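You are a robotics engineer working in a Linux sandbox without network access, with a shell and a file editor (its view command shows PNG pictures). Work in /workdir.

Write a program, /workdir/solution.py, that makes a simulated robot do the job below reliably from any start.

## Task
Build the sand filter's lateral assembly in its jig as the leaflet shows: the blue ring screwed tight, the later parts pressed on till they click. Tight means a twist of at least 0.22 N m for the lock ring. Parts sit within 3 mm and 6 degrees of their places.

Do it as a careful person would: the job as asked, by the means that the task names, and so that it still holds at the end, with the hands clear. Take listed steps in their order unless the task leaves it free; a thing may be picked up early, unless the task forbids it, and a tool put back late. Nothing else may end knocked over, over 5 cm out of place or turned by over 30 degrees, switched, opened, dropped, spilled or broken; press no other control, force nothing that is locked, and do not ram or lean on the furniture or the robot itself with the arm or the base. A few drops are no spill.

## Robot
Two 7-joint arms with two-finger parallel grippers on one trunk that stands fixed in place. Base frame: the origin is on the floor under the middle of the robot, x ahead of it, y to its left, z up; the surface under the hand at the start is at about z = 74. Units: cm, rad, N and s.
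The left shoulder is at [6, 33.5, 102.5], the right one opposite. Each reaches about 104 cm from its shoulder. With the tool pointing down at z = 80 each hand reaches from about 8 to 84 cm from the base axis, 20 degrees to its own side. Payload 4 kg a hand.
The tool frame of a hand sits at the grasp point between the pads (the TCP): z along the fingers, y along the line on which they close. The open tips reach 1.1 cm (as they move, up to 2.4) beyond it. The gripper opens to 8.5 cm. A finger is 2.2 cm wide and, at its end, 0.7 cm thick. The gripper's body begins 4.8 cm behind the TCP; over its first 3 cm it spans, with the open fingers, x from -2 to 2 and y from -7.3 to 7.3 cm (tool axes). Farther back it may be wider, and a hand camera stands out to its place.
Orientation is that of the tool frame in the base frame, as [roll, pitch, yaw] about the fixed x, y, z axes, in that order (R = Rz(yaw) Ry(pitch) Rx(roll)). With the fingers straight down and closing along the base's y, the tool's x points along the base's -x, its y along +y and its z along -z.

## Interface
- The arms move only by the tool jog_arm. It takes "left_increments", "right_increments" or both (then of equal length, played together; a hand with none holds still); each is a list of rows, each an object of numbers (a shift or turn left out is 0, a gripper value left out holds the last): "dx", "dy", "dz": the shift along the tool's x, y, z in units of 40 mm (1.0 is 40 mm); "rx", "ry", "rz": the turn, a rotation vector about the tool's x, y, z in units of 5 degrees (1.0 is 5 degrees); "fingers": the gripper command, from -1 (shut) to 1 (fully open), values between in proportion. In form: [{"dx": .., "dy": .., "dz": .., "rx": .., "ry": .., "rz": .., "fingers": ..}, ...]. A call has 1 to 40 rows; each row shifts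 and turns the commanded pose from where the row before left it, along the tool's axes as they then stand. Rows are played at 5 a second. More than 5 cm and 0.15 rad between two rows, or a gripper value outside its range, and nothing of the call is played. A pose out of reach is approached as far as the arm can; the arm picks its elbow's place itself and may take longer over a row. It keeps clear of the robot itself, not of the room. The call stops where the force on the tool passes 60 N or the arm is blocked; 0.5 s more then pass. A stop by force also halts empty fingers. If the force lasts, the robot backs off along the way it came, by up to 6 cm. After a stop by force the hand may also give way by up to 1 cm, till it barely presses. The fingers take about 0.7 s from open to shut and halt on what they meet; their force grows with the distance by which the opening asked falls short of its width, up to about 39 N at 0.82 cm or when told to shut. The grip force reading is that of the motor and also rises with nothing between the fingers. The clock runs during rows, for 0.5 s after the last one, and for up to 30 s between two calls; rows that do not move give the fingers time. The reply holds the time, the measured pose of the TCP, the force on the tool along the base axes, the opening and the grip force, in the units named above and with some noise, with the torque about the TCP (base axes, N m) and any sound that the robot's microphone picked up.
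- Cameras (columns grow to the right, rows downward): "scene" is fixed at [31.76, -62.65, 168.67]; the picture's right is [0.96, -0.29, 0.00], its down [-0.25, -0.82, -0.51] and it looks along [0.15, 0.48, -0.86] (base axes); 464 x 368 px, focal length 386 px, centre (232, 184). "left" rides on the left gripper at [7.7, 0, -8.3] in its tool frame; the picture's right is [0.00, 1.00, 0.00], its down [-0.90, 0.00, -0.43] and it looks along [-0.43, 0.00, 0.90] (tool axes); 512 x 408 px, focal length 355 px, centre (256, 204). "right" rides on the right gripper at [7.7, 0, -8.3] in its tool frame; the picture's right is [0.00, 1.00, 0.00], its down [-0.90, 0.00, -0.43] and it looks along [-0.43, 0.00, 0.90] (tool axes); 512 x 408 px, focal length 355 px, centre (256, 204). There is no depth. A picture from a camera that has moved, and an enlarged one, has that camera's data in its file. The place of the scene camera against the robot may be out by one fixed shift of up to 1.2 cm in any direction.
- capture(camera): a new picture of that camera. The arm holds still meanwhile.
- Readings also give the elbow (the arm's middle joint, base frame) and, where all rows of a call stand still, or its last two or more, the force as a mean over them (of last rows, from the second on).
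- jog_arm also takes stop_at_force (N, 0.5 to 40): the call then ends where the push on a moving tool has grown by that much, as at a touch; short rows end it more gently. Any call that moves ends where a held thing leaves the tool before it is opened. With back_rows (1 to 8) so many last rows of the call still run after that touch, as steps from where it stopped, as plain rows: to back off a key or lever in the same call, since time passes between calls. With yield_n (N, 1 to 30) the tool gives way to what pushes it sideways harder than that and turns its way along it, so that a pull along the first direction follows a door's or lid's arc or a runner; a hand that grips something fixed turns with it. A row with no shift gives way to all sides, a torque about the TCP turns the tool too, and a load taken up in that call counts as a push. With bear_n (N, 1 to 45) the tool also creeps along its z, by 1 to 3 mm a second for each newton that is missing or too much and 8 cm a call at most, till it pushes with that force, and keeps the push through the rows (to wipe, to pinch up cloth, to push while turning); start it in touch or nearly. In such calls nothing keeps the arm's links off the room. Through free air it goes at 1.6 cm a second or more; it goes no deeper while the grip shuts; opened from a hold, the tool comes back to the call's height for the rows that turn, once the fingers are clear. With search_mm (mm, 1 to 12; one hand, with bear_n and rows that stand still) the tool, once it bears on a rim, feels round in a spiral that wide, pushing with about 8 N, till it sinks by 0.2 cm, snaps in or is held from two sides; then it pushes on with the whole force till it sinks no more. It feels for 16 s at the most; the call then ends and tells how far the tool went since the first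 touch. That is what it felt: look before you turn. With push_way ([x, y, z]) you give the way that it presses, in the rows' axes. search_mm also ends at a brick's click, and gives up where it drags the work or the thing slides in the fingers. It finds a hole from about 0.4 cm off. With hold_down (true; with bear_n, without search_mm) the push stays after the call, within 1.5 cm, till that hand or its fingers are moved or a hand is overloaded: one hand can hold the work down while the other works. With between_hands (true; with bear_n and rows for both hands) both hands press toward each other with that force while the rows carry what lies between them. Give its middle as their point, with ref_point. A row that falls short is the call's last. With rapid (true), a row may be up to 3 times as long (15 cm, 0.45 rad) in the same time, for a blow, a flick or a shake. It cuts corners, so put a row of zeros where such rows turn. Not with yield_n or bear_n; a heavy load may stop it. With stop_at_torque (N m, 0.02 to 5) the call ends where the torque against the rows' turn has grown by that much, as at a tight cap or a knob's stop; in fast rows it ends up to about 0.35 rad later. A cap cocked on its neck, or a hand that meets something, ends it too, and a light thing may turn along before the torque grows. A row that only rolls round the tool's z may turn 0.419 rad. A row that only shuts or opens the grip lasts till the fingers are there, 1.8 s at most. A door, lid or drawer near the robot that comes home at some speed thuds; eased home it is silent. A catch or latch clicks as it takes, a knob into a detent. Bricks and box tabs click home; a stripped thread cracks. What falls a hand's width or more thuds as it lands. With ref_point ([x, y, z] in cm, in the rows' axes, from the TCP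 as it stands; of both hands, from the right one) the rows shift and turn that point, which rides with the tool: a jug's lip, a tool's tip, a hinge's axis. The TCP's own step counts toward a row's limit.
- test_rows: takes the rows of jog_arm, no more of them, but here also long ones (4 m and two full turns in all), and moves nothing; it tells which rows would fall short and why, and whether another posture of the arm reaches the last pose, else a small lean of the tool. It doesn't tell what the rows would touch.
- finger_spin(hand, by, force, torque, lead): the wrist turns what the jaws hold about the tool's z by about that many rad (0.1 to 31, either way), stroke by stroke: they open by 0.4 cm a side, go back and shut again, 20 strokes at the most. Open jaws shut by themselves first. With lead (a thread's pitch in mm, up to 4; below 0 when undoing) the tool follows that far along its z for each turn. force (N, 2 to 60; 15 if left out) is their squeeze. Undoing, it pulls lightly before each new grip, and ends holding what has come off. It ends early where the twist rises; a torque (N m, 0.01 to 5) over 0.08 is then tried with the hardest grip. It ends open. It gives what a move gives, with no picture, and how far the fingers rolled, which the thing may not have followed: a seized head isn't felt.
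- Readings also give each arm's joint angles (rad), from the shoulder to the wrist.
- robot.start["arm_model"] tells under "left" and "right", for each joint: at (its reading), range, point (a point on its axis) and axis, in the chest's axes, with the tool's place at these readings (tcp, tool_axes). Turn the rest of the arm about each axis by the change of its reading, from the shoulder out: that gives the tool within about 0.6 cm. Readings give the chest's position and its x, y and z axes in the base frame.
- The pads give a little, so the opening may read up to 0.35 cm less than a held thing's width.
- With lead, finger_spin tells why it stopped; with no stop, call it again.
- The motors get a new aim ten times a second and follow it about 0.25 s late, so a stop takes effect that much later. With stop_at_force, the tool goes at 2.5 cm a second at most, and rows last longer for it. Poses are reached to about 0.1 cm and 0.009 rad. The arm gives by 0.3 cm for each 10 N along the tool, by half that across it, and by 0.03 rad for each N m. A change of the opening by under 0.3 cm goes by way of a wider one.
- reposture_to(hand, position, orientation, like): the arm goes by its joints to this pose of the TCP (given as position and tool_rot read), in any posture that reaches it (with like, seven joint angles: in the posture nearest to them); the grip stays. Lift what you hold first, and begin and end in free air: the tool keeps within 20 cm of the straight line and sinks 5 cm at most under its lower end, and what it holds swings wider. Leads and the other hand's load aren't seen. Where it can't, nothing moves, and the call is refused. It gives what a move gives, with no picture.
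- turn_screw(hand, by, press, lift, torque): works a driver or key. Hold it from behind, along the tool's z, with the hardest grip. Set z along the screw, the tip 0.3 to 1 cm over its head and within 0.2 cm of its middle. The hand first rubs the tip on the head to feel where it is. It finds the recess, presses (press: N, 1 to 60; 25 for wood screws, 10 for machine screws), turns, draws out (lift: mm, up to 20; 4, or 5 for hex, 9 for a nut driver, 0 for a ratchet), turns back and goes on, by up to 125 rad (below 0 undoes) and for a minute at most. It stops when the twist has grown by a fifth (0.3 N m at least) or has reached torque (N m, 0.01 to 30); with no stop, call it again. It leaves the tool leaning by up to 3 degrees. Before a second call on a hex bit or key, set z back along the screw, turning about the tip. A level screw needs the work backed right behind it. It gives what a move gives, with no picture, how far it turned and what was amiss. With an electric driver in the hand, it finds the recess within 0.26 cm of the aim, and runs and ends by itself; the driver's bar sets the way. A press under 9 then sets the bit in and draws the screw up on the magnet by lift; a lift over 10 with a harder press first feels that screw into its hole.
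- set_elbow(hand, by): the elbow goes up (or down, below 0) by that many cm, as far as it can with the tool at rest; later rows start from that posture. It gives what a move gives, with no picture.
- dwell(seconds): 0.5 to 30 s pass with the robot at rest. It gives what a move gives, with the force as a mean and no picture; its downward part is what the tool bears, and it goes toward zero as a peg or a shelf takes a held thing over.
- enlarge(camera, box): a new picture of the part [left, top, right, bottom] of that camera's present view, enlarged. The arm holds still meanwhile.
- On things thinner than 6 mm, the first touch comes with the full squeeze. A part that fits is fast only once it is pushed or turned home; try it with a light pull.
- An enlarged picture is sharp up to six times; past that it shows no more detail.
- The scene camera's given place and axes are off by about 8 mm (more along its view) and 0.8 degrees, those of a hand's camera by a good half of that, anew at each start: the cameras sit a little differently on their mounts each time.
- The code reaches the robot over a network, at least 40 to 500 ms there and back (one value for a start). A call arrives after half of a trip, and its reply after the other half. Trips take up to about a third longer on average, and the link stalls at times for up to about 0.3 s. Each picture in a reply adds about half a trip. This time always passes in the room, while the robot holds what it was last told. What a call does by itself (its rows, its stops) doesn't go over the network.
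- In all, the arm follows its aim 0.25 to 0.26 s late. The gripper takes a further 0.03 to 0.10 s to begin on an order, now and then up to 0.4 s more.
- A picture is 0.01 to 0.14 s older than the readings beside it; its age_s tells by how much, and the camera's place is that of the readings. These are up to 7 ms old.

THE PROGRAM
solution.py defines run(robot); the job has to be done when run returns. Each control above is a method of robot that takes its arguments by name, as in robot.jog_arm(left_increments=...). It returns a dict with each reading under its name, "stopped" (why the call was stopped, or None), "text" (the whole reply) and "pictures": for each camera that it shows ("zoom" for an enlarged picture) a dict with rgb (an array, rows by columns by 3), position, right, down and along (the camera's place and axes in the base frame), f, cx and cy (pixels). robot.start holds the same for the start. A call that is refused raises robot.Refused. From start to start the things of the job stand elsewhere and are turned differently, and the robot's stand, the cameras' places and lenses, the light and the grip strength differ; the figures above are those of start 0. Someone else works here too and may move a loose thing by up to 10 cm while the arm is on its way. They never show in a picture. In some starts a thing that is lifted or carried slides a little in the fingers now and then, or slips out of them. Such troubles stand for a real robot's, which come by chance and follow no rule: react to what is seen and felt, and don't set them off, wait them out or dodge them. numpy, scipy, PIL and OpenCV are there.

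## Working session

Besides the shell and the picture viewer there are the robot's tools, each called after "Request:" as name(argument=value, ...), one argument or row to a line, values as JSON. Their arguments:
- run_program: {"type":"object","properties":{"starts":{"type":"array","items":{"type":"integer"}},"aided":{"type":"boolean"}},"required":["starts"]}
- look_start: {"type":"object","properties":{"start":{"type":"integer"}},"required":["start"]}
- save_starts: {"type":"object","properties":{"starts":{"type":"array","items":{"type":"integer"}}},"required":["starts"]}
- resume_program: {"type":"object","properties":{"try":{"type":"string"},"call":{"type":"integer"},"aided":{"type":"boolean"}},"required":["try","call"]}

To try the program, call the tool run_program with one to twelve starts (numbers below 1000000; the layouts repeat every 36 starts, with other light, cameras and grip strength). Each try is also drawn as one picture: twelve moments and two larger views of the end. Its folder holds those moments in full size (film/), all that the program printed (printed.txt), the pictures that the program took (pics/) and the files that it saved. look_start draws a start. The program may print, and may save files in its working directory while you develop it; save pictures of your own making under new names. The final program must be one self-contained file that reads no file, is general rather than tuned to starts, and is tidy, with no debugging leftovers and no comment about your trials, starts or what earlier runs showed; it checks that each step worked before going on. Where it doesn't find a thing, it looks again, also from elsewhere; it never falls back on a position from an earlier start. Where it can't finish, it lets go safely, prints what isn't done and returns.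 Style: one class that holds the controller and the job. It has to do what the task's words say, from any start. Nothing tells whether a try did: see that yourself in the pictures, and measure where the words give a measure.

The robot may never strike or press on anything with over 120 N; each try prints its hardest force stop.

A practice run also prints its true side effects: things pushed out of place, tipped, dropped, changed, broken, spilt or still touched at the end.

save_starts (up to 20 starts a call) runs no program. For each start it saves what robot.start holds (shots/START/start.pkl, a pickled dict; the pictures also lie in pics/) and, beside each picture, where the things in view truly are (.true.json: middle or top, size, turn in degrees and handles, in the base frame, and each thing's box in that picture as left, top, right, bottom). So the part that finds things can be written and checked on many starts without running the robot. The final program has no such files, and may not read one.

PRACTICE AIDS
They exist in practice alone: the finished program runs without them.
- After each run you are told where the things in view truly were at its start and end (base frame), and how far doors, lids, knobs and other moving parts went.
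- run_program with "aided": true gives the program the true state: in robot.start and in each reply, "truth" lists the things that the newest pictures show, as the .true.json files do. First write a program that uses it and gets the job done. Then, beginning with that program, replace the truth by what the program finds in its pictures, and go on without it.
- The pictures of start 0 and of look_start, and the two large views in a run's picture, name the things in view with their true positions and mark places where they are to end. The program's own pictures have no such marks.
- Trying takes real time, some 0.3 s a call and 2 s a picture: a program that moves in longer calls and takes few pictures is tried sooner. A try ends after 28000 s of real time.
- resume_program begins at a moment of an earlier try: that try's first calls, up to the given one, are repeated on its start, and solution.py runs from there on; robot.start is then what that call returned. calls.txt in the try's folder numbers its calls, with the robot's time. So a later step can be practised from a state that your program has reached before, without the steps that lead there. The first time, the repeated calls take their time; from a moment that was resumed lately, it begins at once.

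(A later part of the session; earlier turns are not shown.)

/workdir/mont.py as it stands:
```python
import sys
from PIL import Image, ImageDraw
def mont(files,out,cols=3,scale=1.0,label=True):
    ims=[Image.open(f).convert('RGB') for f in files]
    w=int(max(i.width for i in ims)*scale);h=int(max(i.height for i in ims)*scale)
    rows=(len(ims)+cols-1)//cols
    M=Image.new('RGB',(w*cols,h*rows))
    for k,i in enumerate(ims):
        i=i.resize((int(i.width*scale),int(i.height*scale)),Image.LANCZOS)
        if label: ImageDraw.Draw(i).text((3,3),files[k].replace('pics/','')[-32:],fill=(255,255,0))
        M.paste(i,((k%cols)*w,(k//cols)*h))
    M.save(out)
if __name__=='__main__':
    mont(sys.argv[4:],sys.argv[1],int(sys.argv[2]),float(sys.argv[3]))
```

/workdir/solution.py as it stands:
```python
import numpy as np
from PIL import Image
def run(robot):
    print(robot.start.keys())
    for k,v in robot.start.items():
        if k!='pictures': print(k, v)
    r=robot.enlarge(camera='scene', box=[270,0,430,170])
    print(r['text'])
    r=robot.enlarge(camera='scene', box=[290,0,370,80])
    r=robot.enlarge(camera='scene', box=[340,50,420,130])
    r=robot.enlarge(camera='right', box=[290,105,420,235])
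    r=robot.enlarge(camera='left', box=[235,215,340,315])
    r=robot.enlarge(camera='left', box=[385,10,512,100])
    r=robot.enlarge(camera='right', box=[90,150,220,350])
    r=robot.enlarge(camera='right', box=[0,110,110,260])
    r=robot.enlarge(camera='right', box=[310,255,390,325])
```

View /workdir/v/a.png

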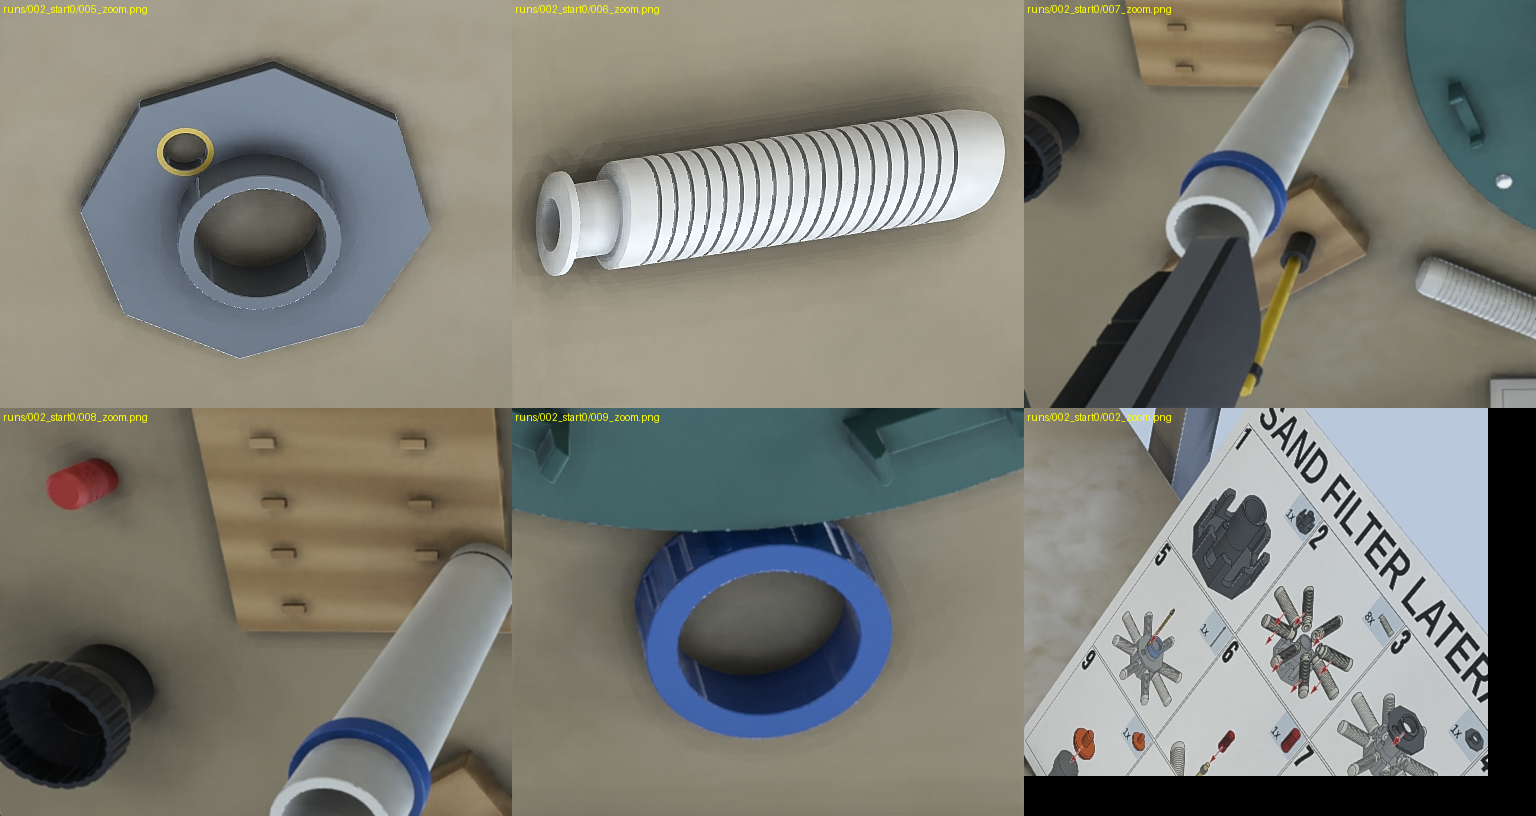

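View /workdir/v/b.png

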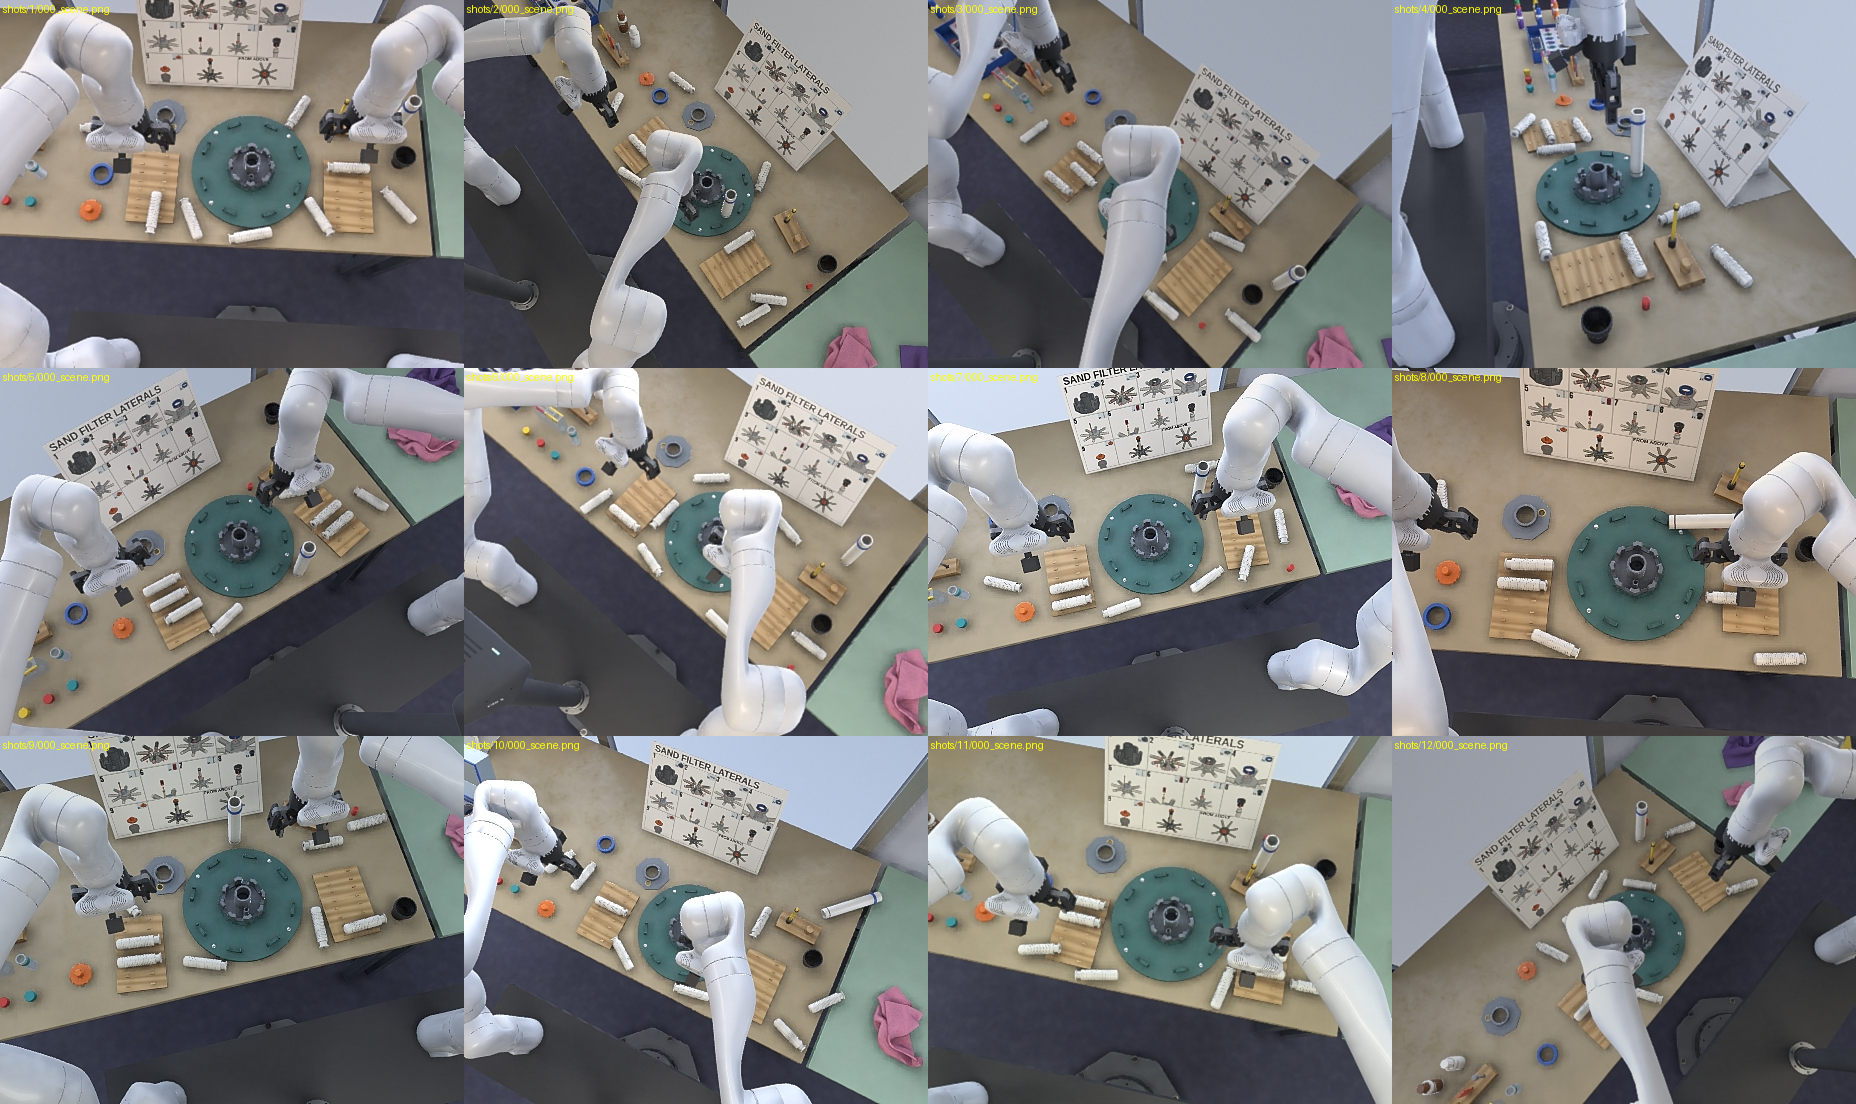

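```bash
cd /workdir && cat > tab.py <<'EOF'
import json,pickle,glob,numpy as np
for s in range(20):
    things={}
    for c in ('scene','left','right'):
        for t in json.load(open(f'shots/{s}/pics/000_{c}.true.json'))['things']:
            things[(t['name'],tuple(t['centre']))]=t
    st=pickle.load(open(f'shots/{s}/start.pkl','rb'))
    print('---',s,'L',st['left_position'],'R',st['right_position'],'chest',st['chest position'], 'sh', st['arm_model']['left']['point'][1])
    print('  lat',' '.join(f"({t['centre'][0]:.0f},{t['centre'][1]:.0f},{t['centre'][2]:.1f},{t['yaw']:.0f},t{t['tilt']})" for k,t in things.items() if 'lateral' in k[0]))
    print('  ',' '.join(f"{k[0].split()[-1]}({t['centre'][0]:.0f},{t['centre'][1]:.0f},{t['centre'][2]:.1f},{t['yaw']:.0f},t{t['tilt']})" for k,t in things.items() if 'lateral' not in k[0]))
EOF
python3 tab.py; python3 - <<'EOF'
import json
s=set()
for k in range(20):
    for t in json.load(open(f'/workdir/shots/{k}/pics/000_scene.true.json'))['things']:
        s.add((t['name'],tuple(t['size'])))
for x in sorted(s):print(x)
EOF
```

```text
--- 0 L [43.04, 16.15, 106.49] R [43.23, -15.68, 106.55] chest [-0.0, 0.01, 102.48] sh [6.02, 33.54, 0.0]
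  lat (37,36,75.2,98,t1) (30,-6,75.2,-83,t144) (35,11,75.2,176,t1) (50,35,75.2,-164,t1) (36,-31,76.1,-90,t1) (36,-21,75.2,171,t1) (69,-16,75.2,-115,t1) (39,-44,75.2,-109,t1)
   cover(64,21,74.9,-49,t0) ring(68,-3,74.8,-27,t0) standpipe(50,-26,84.4,6,t0) tube(64,-28,82.0,-58,t0) screen(46,-42,75.3,30,t0) cup(56,-44,76.5,174,t0) shield(69,40,75.4,-133,t0) hub(50,-6,78.5,-90,t0)
--- 1 L [47.17, 27.01, 104.98] R [52.2, -15.0, 102.08] chest [-0.0, -0.0, 102.48] sh [5.77, 33.49, 0.0]
  lat (37,4,75.2,-77,t1) (41,29,76.1,-3,t1) (40,19,75.2,-155,t1) (65,46,75.2,-80,t1) (46,-34,75.2,-139,t1) (42,-13,75.8,31,t13) (72,-8,75.2,-29,t1) (56,-21,76.1,-90,t1) (48,-21,74.6,-90,t0) (48,30,74.6,-90,t0)
   cover(69,29,74.9,-51,t0) ring(51,44,74.8,137,t0) standpipe(67,-33,83.5,92,t0) tube(69,-18,82.0,-93,t0) cup(59,-35,76.5,-13,t0) shield(41,45,75.4,-53,t0)
--- 2 L [41.96, 18.76, 110.78] R [44.39, -11.92, 106.63] chest [0.01, -0.0, 102.49] sh [5.95, 33.53, 0.0]
  lat (52,38,75.2,33,t1) (50,20,76.1,95,t1) (42,12,75.2,109,t1) (77,32,75.2,103,t1) (47,-46,75.2,-8,t1) (57,-26,76.1,177,t1) (77,-13,75.2,32,t1) (54,-45,75.3,-43,t36)
   cover(74,18,74.9,-80,t0) ring(67,32,74.8,-82,t0) standpipe(60,-16,84.7,-90,t0) tube(74,-30,82.0,-101,t0) screen(66,-50,75.3,17,t0) cup(74,-48,76.5,-45,t0) shield(67,41,75.4,55,t0) hub(60,-6,78.5,-90,t0)
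--- 3 L [48.26, 40.04, 109.27] R [37.5, -3.06, 108.55] chest [-0.0, -0.01, 102.46] sh [6.29, 33.45, 0.0]
  lat (34,35,76.1,94,t1) (42,31,76.2,91,t1) (41,56,75.2,179,t1) (48,36,76.1,94,t1) (37,-3,75.2,147,t1) (43,-34,75.2,-86,t1) (31,-15,75.2,-84,t1) (58,-16,75.2,-71,t144) (41,35,74.6,-86,t0)
   cover(64,38,74.9,-108,t0) ring(64,53,74.8,-147,t0) standpipe(58,-34,83.5,101,t0) tube(64,-9,82.0,-92,t0) screen(35,-26,75.3,-110,t0) cup(50,-31,76.5,162,t0) shield(52,52,75.4,-67,t0)
--- 4 L [49.42, 22.61, 106.37] R [44.69, -10.85, 104.58] chest [-0.0, 0.01, 102.48] sh [5.94, 33.53, 0.0]
  lat (28,32,76.1,55,t1) (35,27,76.1,96,t1) (36,18,75.2,-4,t126) (45,25,76.1,-79,t2) (29,-15,75.6,92,t9) (61,-14,75.2,13,t1) (66,-32,75.2,-74,t1) (47,-24,76.1,-85,t1)
   cover(59,26,74.9,-48,t0) ring(53,41,74.8,-34,t0) standpipe(55,2,84.7,-32,t0) tube(56,-24,82.0,-85,t0) screen(46,-36,75.3,-96,t0) cup(36,-39,76.5,-165,t0) shield(43,46,75.4,125,t0) hub(44,-0,78.5,-90,t0)
--- 5 L [45.06, 30.41, 106.1] R [44.96, -9.73, 103.32] chest [0.02, 0.01, 102.47] sh [5.61, 33.37, 0.0]
  lat (32,14,75.2,-77,t1) (40,23,76.1,-89,t1) (45,24,76.1,89,t1) (50,24,76.1,89,t1) (55,-24,75.2,72,t1) (40,-28,76.1,-79,t1) (44,-27,76.1,-79,t1) (42,-42,75.2,-157,t1)
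   cover(62,24,74.9,-50,t0) ring(54,48,74.8,-44,t0) standpipe(34,-11,83.5,67,t0) tube(63,-20,82.0,-79,t0) screen(64,-13,75.3,3,t0) cup(82,-32,76.5,-54,t0) shield(44,39,75.4,14,t0) hub(50,-0,78.5,-90,t0)
--- 6 L [49.02, 23.46, 100.57] R [44.24, -12.61, 105.91] chest [-0.0, -0.01, 102.48] sh [5.74, 33.47, 0.0]
  lat (41,25,76.1,90,t1) (50,17,75.2,-1,t1) (69,14,75.2,133,t1) (40,36,75.2,169,t1) (36,-18,75.2,86,t1) (37,10,75.2,75,t1) (48,-40,75.2,-88,t1) (71,-14,75.2,78,t144) (48,25,74.6,-90,t0)
   cover(68,30,74.9,-169,t0) ring(44,44,74.8,15,t0) standpipe(75,-33,83.5,29,t0) tube(64,-29,82.0,-86,t0) screen(39,-40,75.3,-23,t0) cup(54,-39,76.5,94,t0) shield(59,46,75.4,131,t0)
--- 7 L [42.43, 17.73, 109.29] R [41.14, -20.52, 108.51] chest [-0.01, -0.01, 102.49] sh [5.96, 33.54, 0.0]
  lat (36,20,76.1,90,t1) (41,20,76.1,90,t1) (32,7,75.2,-83,t1) (46,39,75.2,64,t1) (36,-31,76.1,-30,t1) (34,-19,75.2,112,t1) (46,-45,75.2,-8,t1) (71,-27,75.2,87,t1) (44,20,74.6,-90,t0)
   cover(66,22,74.9,-57,t0) ring(67,38,74.8,173,t0) standpipe(61,-23,83.5,107,t0) tube(62,-28,82.0,-97,t0) screen(32,-43,75.3,135,t0) cup(61,-46,76.5,15,t0) shield(37,34,75.4,-92,t0)
--- 8 L [46.83, 43.63, 105.05] R [45.48, -6.76, 102.27] chest [-0.01, -0.01, 102.48] sh [6.09, 33.53, 0.0]
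  lat (32,26,75.8,71,t7) (63,56,75.2,14,t1) (44,35,76.1,90,t1) (49,34,76.1,-88,t1) (44,-12,76.1,-89,t1) (32,-23,75.2,94,t1) (49,-17,76.1,-90,t1) (54,-17,76.1,-90,t1) (47,-17,74.6,-90,t0)
   cover(61,36,74.9,19,t0) ring(36,53,74.8,64,t0) standpipe(62,-7,78.0,172,t83) tube(71,-12,82.0,-111,t0) screen(62,-9,75.3,126,t0) cup(56,-29,76.5,0,t0) shield(46,52,75.4,21,t0)
--- 9 L [45.06, 30.42, 103.67] R [53.63, -8.61, 102.0] chest [-0.01, -0.01, 102.49] sh [5.61, 33.37, 0.0]
  lat (36,18,75.2,70,t1) (40,33,76.1,84,t1) (45,33,76.1,84,t1) (57,34,75.7,32,t112) (36,-25,76.1,93,t1) (65,-35,75.2,92,t1) (38,-13,75.2,-5,t1) (61,-21,75.2,-93,t1)
   cover(62,23,74.9,-118,t0) ring(71,44,74.8,-135,t0) standpipe(68,2,83.5,-139,t0) tube(72,-15,82.0,-124,t0) screen(69,-33,75.3,8,t0) cup(38,-35,76.5,95,t0) shield(40,48,75.4,-114,t0) hub(50,4,78.5,-90,t0)
--- 10 L [49.74, 38.2, 100.45] R [45.52, -6.49, 102.96] chest [0.01, 0.01, 102.49] sh [6.22, 33.49, 0.0]
  lat (39,19,75.6,-125,t7) (57,53,75.2,156,t1) (51,30,76.1,90,t1) (56,43,75.2,171,t1) (38,-5,75.2,-80,t1) (40,-36,75.2,69,t1) (67,-15,75.2,-3,t1) (53,-42,75.2,140,t1) (48,30,74.6,-90,t0)
   cover(67,24,74.9,-85,t0) ring(69,43,74.8,170,t0) standpipe(85,-38,75.6,44,t90) tube(71,-22,82.0,-92,t0) screen(51,-12,75.3,-78,t0) cup(63,-33,76.5,97,t0) shield(41,49,75.4,54,t0)
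--- 11 L [50.52, 20.02, 101.71] R [49.8, -21.67, 101.21] chest [-0.01, -0.01, 102.47] sh [5.93, 33.53, 0.0]
  lat (45,26,75.9,102,t9) (42,10,75.2,-79,t54) (55,18,76.1,88,t1) (60,18,76.1,88,t1) (45,-22,75.2,167,t1) (51,-31,76.1,-90,t1) (56,-31,76.1,-90,t1) (50,-44,75.2,-90,t1) (53,18,74.6,-92,t0) (54,-31,74.6,-90,t0)
   cover(75,16,74.9,86,t0) ring(63,31,74.8,-69,t0) standpipe(79,-26,83.5,-49,t0) tube(74,-23,82.0,-110,t0) cup(81,-43,76.5,-115,t0) shield(52,44,75.4,-99,t0)
--- 12 L [50.3, 20.56, 100.24] R [43.64, -14.46, 110.68] chest [0.02, 0.02, 102.48] sh [5.85, 33.52, 0.0]
  lat (41,17,75.2,24,t1) (71,26,75.2,-164,t1) (51,30,76.1,90,t1) (70,16,75.2,-15,t1) (39,-32,75.8,-117,t7) (75,-1,75.2,105,t1) (68,-36,75.2,-117,t1) (65,-10,75.2,31,t1) (48,30,74.6,-90,t0)
   cover(69,50,74.9,140,t0) ring(50,48,74.8,8,t0) standpipe(77,-24,83.5,-166,t0) tube(68,-18,82.0,-90,t0) screen(79,-30,75.3,-58,t0) cup(53,-39,76.5,-93,t0) shield(73,35,75.4,-40,t0)
--- 13 L [43.74, 14.15, 108.39] R [48.72, -24.12, 105.07] chest [-0.01, -0.01, 102.48] sh [6.05, 33.53, 0.0]
  lat (46,11,75.2,9,t1) (36,5,75.2,-87,t1) (37,19,75.2,-88,t1) (71,-1,75.2,-70,t1) (43,-32,76.1,-90,t1) (46,-46,75.2,-177,t1) (41,-18,75.2,-61,t1) (52,-32,76.1,154,t1) (50,-32,74.6,-90,t0)
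   cover(69,16,74.9,-8,t0) ring(69,36,74.8,-146,t0) standpipe(75,-42,83.5,5,t0) tube(71,-31,82.0,-88,t0) screen(60,-42,75.3,-88,t0) cup(68,-48,76.5,-173,t0) shield(49,34,75.4,96,t0)
--- 14 L [54.97, 31.86, 100.27] R [49.43, -22.6, 102.88] chest [-0.01, 0.0, 102.49] sh [5.77, 33.48, 0.0]
  lat (40,8,75.2,-153,t1) (46,20,76.1,90,t1) (51,20,76.1,90,t1) (43,34,75.2,76,t1) (42,-18,75.2,143,t1) (38,-50,75.2,160,t54) (61,-22,75.2,8,t1) (56,-31,76.1,-90,t1) (48,20,74.6,-90,t0)
   cover(68,23,74.9,-41,t0) ring(69,43,74.8,128,t0) standpipe(55,-47,75.7,0,t89) tube(79,-23,82.0,-72,t0) screen(75,-37,75.3,-133,t0) cup(63,-43,76.5,68,t0) shield(59,40,75.4,20,t0)
--- 15 L [45.17, 30.28, 106.01] R [37.53, -2.42, 103.59] chest [-0.0, 0.0, 102.47] sh [5.62, 33.38, 0.0]
  lat (38,38,76.0,76,t9) (41,17,75.2,39,t1) (50,31,76.1,-3,t1) (62,53,75.2,-151,t1) (37,-24,75.2,-93,t1) (49,-21,76.1,-109,t1) (38,-3,75.2,94,t1) (58,-24,76.1,-109,t1) (47,31,74.6,-89,t0)
   cover(71,23,74.9,73,t0) ring(81,42,74.8,138,t0) standpipe(76,-12,75.8,34,t89) tube(71,-16,82.0,-114,t0) screen(80,-29,75.3,-150,t0) cup(52,-36,76.5,-27,t0) shield(49,44,75.4,-179,t0)
--- 16 L [42.54, 17.39, 106.6] R [51.45, -17.54, 101.33] chest [-0.02, -0.01, 102.48] sh [6.02, 33.54, 0.0]
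  lat (51,27,76.1,92,t1) (48,8,75.2,-110,t1) (60,16,75.2,-172,t144) (86,38,75.2,9,t1) (52,-14,75.2,132,t1) (46,-27,75.2,85,t1) (60,-40,75.2,160,t1) (66,-26,76.1,-90,t1) (58,-26,74.6,-90,t0)
   cover(78,25,74.9,-53,t0) ring(50,44,74.8,35,t0) standpipe(86,-34,83.5,-127,t0) tube(81,-16,82.0,-96,t0) screen(70,-40,75.3,-75,t0) cup(78,-34,76.5,-11,t0) shield(61,44,75.4,176,t0)
--- 17 L [46.93, 41.58, 106.75] R [37.63, -0.76, 106.26] chest [-0.02, -0.01, 102.48] sh [6.31, 33.44, 0.0]
  lat (37,36,76.1,92,t1) (42,36,76.1,92,t1) (31,23,75.2,96,t1) (51,36,76.1,92,t1) (30,-19,75.2,88,t162) (42,-17,76.1,-91,t1) (65,-3,75.2,37,t1) (56,-18,75.2,103,t144) (44,36,74.6,-88,t0)
   cover(65,28,74.9,16,t0) ring(69,42,74.8,171,t0) standpipe(69,10,83.5,8,t0) tube(62,-14,82.0,-90,t0) screen(70,-17,75.3,-81,t0) cup(45,-28,76.5,-177,t0) shield(45,50,75.4,-92,t0)
--- 18 L [49.84, 38.05, 107.85] R [45.75, -4.52, 100.24] chest [0.01, 0.01, 102.49] sh [6.25, 33.48, 0.0]
  lat (34,39,76.1,81,t1) (39,38,76.1,81,t1) (38,25,75.2,3,t1) (73,50,75.2,116,t1) (37,-38,75.2,45,t54) (40,-32,75.2,160,t54) (56,-8,75.2,2,t1) (31,9,75.2,84,t1)
   cover(62,34,74.9,-50,t0) ring(61,48,74.8,-70,t0) standpipe(70,-19,83.5,109,t0) tube(62,-14,82.0,-90,t0) screen(72,-30,75.3,35,t0) cup(55,-32,76.5,-86,t0) shield(44,57,75.4,-29,t0) hub(50,10,78.5,-90,t0)
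--- 19 L [47.25, 26.82, 105.24] R [50.62, -19.78, 103.65] chest [-0.02, -0.0, 102.48] sh [5.92, 33.53, 0.0]
  lat (31,9,75.2,-141,t1) (46,39,75.2,-73,t1) (40,21,76.1,90,t1) (45,21,76.1,90,t1) (32,-30,76.1,-85,t1) (37,-42,75.2,24,t1) (61,-17,75.2,95,t1) (36,-49,75.2,13,t1)
   cover(58,19,74.9,-56,t0) ring(63,35,74.8,-93,t0) standpipe(67,-38,83.5,151,t0) tube(57,-28,82.0,-91,t0) screen(27,-18,75.3,165,t0) cup(56,-44,76.5,162,t0) shield(38,40,75.4,-158,t0) hub(44,-6,78.5,-90,t0)
('air bleed tube', (1.2, 1.2, 12.5))
('bleed screen', (1.6, 1.6, 2.6))
('diffuser cup', (5.6, 5.6, 5.0))
('filter hub', (11.9, 11.9, 6.6))
('hub cover', (11.9, 11.9, 1.8))
('lateral board', (12.4, 19.4, 1.3))
('lock ring', (5.8, 5.8, 1.6))
('sand shield', (5.6, 5.6, 2.8))
('slotted lateral', (10.9, 2.6, 2.6))
('standpipe', (3.8, 3.8, 19.0))
```

```bash
cd /workdir && cat > base0.py <<'EOF'
import numpy as np
from scipy.spatial.transform import Rotation as Rot
DOWN=np.diag([-1.,1.,-1.])
def Rz(a): return Rot.from_rotvec([0,0,a]).as_matrix()
def Ry(a): return Rot.from_rotvec([0,a,0]).as_matrix()
def Rx(a): return Rot.from_rotvec([a,0,0]).as_matrix()
class B:
    def __init__(s,robot):
        s.robot=robot; s.r=robot.start
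    def pose(s,h):
        return np.array(s.r[h+'_position']), Rot.from_euler('xyz',s.r[h+'_tool_rot']).as_matrix()
    def rows(s,p0,R0,p1,R1,step=4.0,turn=0.14):
        rv=Rot.from_matrix(R0.T@R1).as_rotvec()
        n=int(max(1,np.ceil(np.linalg.norm(p1-p0)/step),np.ceil(np.linalg.norm(rv)/turn)))
        out=[]
        for i in range(n):
            R=R0@Rot.from_rotvec(rv*i/n).as_matrix()
            d=R.T@(p1-p0)/n/4; w=np.degrees(rv/n)/5
            out.append(dict(dx=d[0],dy=d[1],dz=d[2],rx=w[0],ry=w[1],rz=w[2]))
        return [{k:float(v) for k,v in r.items()} for r in out]
    def jog(s,h,rows,**kw):
        s.r=s.robot.jog_arm(**{h+'_increments':rows},**kw)
        return s.r
    def move(s,h,p,R=None,step=4.0,turn=0.14,**kw):
        p0,R0=s.pose(h)
        if R is None: R=R0
        rows=s.rows(p0,R0,np.array(p,float),R,step,turn)
        for i in range(0,len(rows),40):
            s.jog(h,rows[i:i+40],**kw)
        p1,R1=s.pose(h)
        print(h,'move',np.round(p,2),'err',np.round(p1-p,2),np.round(Rot.from_matrix(R1@R.T).as_rotvec(),3),s.r['stopped'],'t',s.r['clock'],list(s.r['pictures']))
        return s.r
EOF
cat base0.py > solution.py; cat >> solution.py <<'EOF'
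def run(robot):
    b=B(robot)
    b.move('right',[40,-40,110],DOWN)
    b.move('left',[60,0,108],Ry(-0.45)@DOWN)
    print(b.r['text'])
    robot.capture(camera='left')
    for y in (0,100,200):
        for x in (40,180,320):
            robot.enlarge(camera='left',box=[x,y,x+170,y+135])
EOF
```

```text
(no output)
```

Request:
run_program(
  starts=[0],
)

```text
start 0: the program ran to its end; ended at 5 s after 12 calls; force stops 0; side effects: none; picture: runs/003_start0/film.png
truly, at the start (base frame, cm): slotted lateral middle [36.8, 36.1, 75.2], turned 98.0 degrees; slotted lateral middle [30.4, -5.5, 75.2], turned -83.0 degrees; slotted lateral middle [34.9, 11.4, 75.2], turned 176.0 degrees; slotted lateral middle [49.7, 34.8, 75.2], turned -164.0 degrees; slotted lateral middle [36.3, -31.0, 76.1], turned -90.0 degrees; slotted lateral middle [36.3, -20.7, 75.2], turned 171.0 degrees; slotted lateral middle [69.0, -16.0, 75.2], turned -115.0 degrees; slotted lateral middle [38.8, -44.3, 75.2], turned -109.0 degrees; hub cover middle [64.3, 20.6, 74.9], turned -49.0 degrees; lock ring middle [68.2, -3.4, 74.8], turned -27.0 degrees; standpipe middle [50.5, -25.9, 84.4], turned 6.0 degrees; air bleed tube middle [63.8, -28.4, 82.0], turned -58.0 degrees; bleed screen middle [46.4, -42.2, 75.3], turned 30.0 degrees; diffuser cup middle [56.3, -44.2, 76.5], turned 174.0 degrees; sand shield middle [69.3, 40.1, 75.4], turned -133.0 degrees; filter hub middle [49.5, -5.5, 78.5], turned -90.0 degrees
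truly, at the end (base frame, cm): slotted lateral middle [36.8, 36.1, 75.2], turned 98.0 degrees; slotted lateral middle [30.4, -5.5, 75.2], turned -83.0 degrees; slotted lateral middle [49.7, 34.8, 75.2], turned -164.0 degrees; slotted lateral middle [36.3, -31.0, 76.1], turned -90.0 degrees; slotted lateral middle [36.3, -20.7, 75.2], turned 171.0 degrees; slotted lateral middle [69.0, -16.0, 75.2], turned -115.0 degrees; slotted lateral middle [38.8, -44.3, 75.2], turned -109.0 degrees; hub cover middle [64.3, 20.6, 74.9], turned -49.0 degrees; lock ring middle [68.2, -3.4, 74.8], turned -27.0 degrees; standpipe middle [50.5, -25.9, 84.4], turned 6.0 degrees; air bleed tube middle [63.8, -28.4, 82.0], turned -58.0 degrees; bleed screen middle [46.4, -42.2, 75.3], turned 30.0 degrees; diffuser cup middle [56.3, -44.2, 76.5], turned 174.0 degrees; sand shield middle [69.3, 40.1, 75.4], turned -133.0 degrees; filter hub middle [49.5, -5.5, 78.5], turned -90.0 degrees; leaflet middle [85.9, 5.2, 87.3], turned -88.0 degrees
right move [ 40 -40 110] err [-0.15 -0.08  0.29] [ 0.002 -0.002  0.002] None t 2.4 []
left move [ 60   0 108] err [0.03 0.03 0.02] [0.005 0.007 0.003] None t 4.1 []
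clock: 4.1
left_position: [60.03, 0.03, 108.02]
left_tool_rot: [3.136, 0.443, -3.141]
left_wrist_force: [-0.4, 0.6, -0.4]
left_torque: [-0.02, -0.01, -0.04]
left_gripper_width: 8.5
left_grasp_force: 0.1
left_joint angles: [0.464, 0.565, -0.414, 1.119, 0.567, 1.215, 2.229]
left_elbow: [26.4, 23.49, 138.41]
right_position: [39.85, -40.03, 110.29]
right_tool_rot: [3.142, 0.0, -3.14]
right_wrist_force: [0.6, -0.1, -0.4]
right_torque: [-0.01, 0.01, 0.02]
right_gripper_width: 8.52
right_grasp_force: 0.0
right_joint angles: [-1.223, 0.267, -1.297, 1.567, 0.258, 1.503, 3.061]
right_elbow: [8.7, -43.43, 143.08]
left joints allow a turn about the tool's z of: [0.873, -6.109]
chest position: [-0.0, 0.01, 102.48]
chest axes: [[1.0, 0.0, 0.0], [0.0, 1.0, 0.0], [0.0, 0.0, 1.0]]
```

```bash
cd /workdir && ls runs/003_start0/pics; cat runs/003_start0/calls.txt | cut -c1-300; python3 mont.py v/a.png 3 1 runs/003_start0/pics/*_zoom.png
```

```text
000_left.json
000_left.png
000_right.json
000_right.png
000_scene.json
000_scene.png
003_left.json
003_left.png
004_zoom.json
004_zoom.png
005_zoom.json
005_zoom.png
006_zoom.json
006_zoom.png
007_zoom.json
007_zoom.png
008_zoom.json
008_zoom.png
009_zoom.json
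009_zoom.png
010_zoom.json
010_zoom.png
011_zoom.json
011_zoom.png
012_zoom.json
012_zoom.png
1 2.4 s jog_arm
2 4.1 s jog_arm
3 4.2 s capture
4 4.3 s enlarge
5 4.4 s enlarge
6 4.5 s enlarge
7 4.6 s enlarge
8 4.7 s enlarge
9 4.8 s enlarge
10 4.9 s enlarge
11 5.0 s enlarge
12 5.0 s enlarge
```

View /workdir/v/a.png

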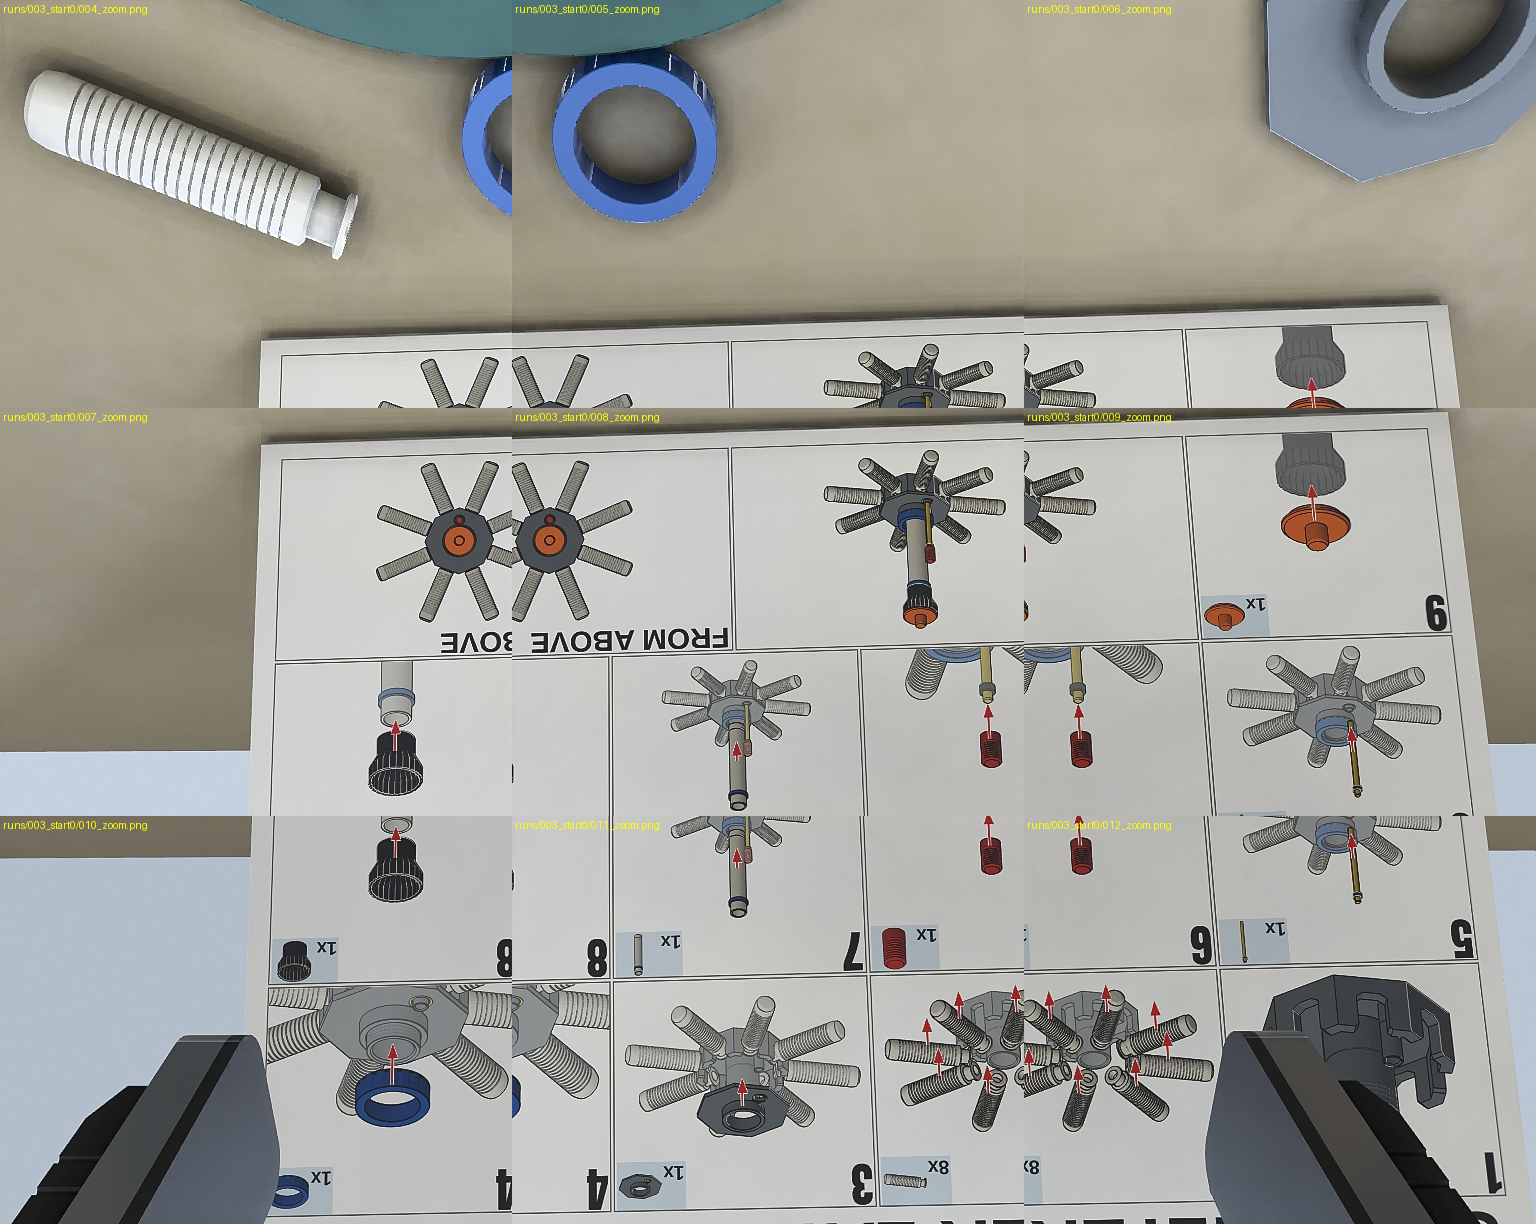

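```bash
cd /workdir && cat base0.py > solution.py; cat >> solution.py <<'EOF'
def run(robot):
    b=B(robot)
    b.move('right',[40,-40,110],DOWN)
    b.move('left',[60,3,108],Ry(-0.62)@DOWN)
    robot.capture(camera='left')
    for y in (60,135,210):
        for x in (90,170,250,330):
            robot.enlarge(camera='left',box=[x,y,x+100,y+80])
EOF
```

```text
(no output)
```

Request:
run_program(
  starts=[0],
  aided=true,
)

```text
start 0: the program ran to its end; ended at 6 s after 15 calls; force stops 0; side effects: none; picture: runs/004_start0/film.png
truly, at the start (base frame, cm): slotted lateral middle [36.8, 36.1, 75.2], turned 98.0 degrees; slotted lateral middle [30.4, -5.5, 75.2], turned -83.0 degrees; slotted lateral middle [34.9, 11.4, 75.2], turned 176.0 degrees; slotted lateral middle [49.7, 34.8, 75.2], turned -164.0 degrees; slotted lateral middle [36.3, -31.0, 76.1], turned -90.0 degrees; slotted lateral middle [36.3, -20.7, 75.2], turned 171.0 degrees; slotted lateral middle [69.0, -16.0, 75.2], turned -115.0 degrees; slotted lateral middle [38.8, -44.3, 75.2], turned -109.0 degrees; hub cover middle [64.3, 20.6, 74.9], turned -49.0 degrees; lock ring middle [68.2, -3.4, 74.8], turned -27.0 degrees; standpipe middle [50.5, -25.9, 84.4], turned 6.0 degrees; air bleed tube middle [63.8, -28.4, 82.0], turned -58.0 degrees; bleed screen middle [46.4, -42.2, 75.3], turned 30.0 degrees; diffuser cup middle [56.3, -44.2, 76.5], turned 174.0 degrees; sand shield middle [69.3, 40.1, 75.4], turned -133.0 degrees; filter hub middle [49.5, -5.5, 78.5], turned -90.0 degrees
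truly, at the end (base frame, cm): slotted lateral middle [36.8, 36.1, 75.2], turned 98.0 degrees; slotted lateral middle [30.4, -5.5, 75.2], turned -83.0 degrees; slotted lateral middle [49.7, 34.8, 75.2], turned -164.0 degrees; slotted lateral middle [36.3, -31.0, 76.1], turned -90.0 degrees; slotted lateral middle [36.3, -20.7, 75.2], turned 171.0 degrees; slotted lateral middle [69.0, -16.0, 75.2], turned -115.0 degrees; slotted lateral middle [38.8, -44.3, 75.2], turned -109.0 degrees; lock ring middle [68.2, -3.4, 74.8], turned -27.0 degrees; standpipe middle [50.5, -25.9, 84.4], turned 6.0 degrees; air bleed tube middle [63.8, -28.4, 82.0], turned -58.0 degrees; bleed screen middle [46.4, -42.2, 75.3], turned 30.0 degrees; diffuser cup middle [56.3, -44.2, 76.5], turned 174.0 degrees; sand shield middle [69.3, 40.1, 75.4], turned -133.0 degrees; filter hub middle [49.5, -5.5, 78.5], turned -90.0 degrees; leaflet middle [85.9, 5.2, 87.3], turned -88.0 degrees; lateral board middle [43.5, -31.0, 74.6], turned -90.0 degrees
right move [ 40 -40 110] err [-0.19 -0.1   0.27] [ 0.002 -0.002 -0.   ] None t 2.4 []
left move [ 60   3 108] err [-0.02 -0.02  0.09] [ 0.001  0.002 -0.003] None t 4.3 []
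```

```bash
cd /workdir && python3 - <<'EOF'
from PIL import Image
import glob
fs=sorted(glob.glob('runs/004_start0/pics/*_zoom.png'))
M=Image.new('RGB',(512*4,408*3))
for k,f in enumerate(fs): M.paste(Image.open(f),((k%4)*512,(k//4)*408))
M.rotate(180).save('v/a.png')
EOF
```

```text
(no output)
```

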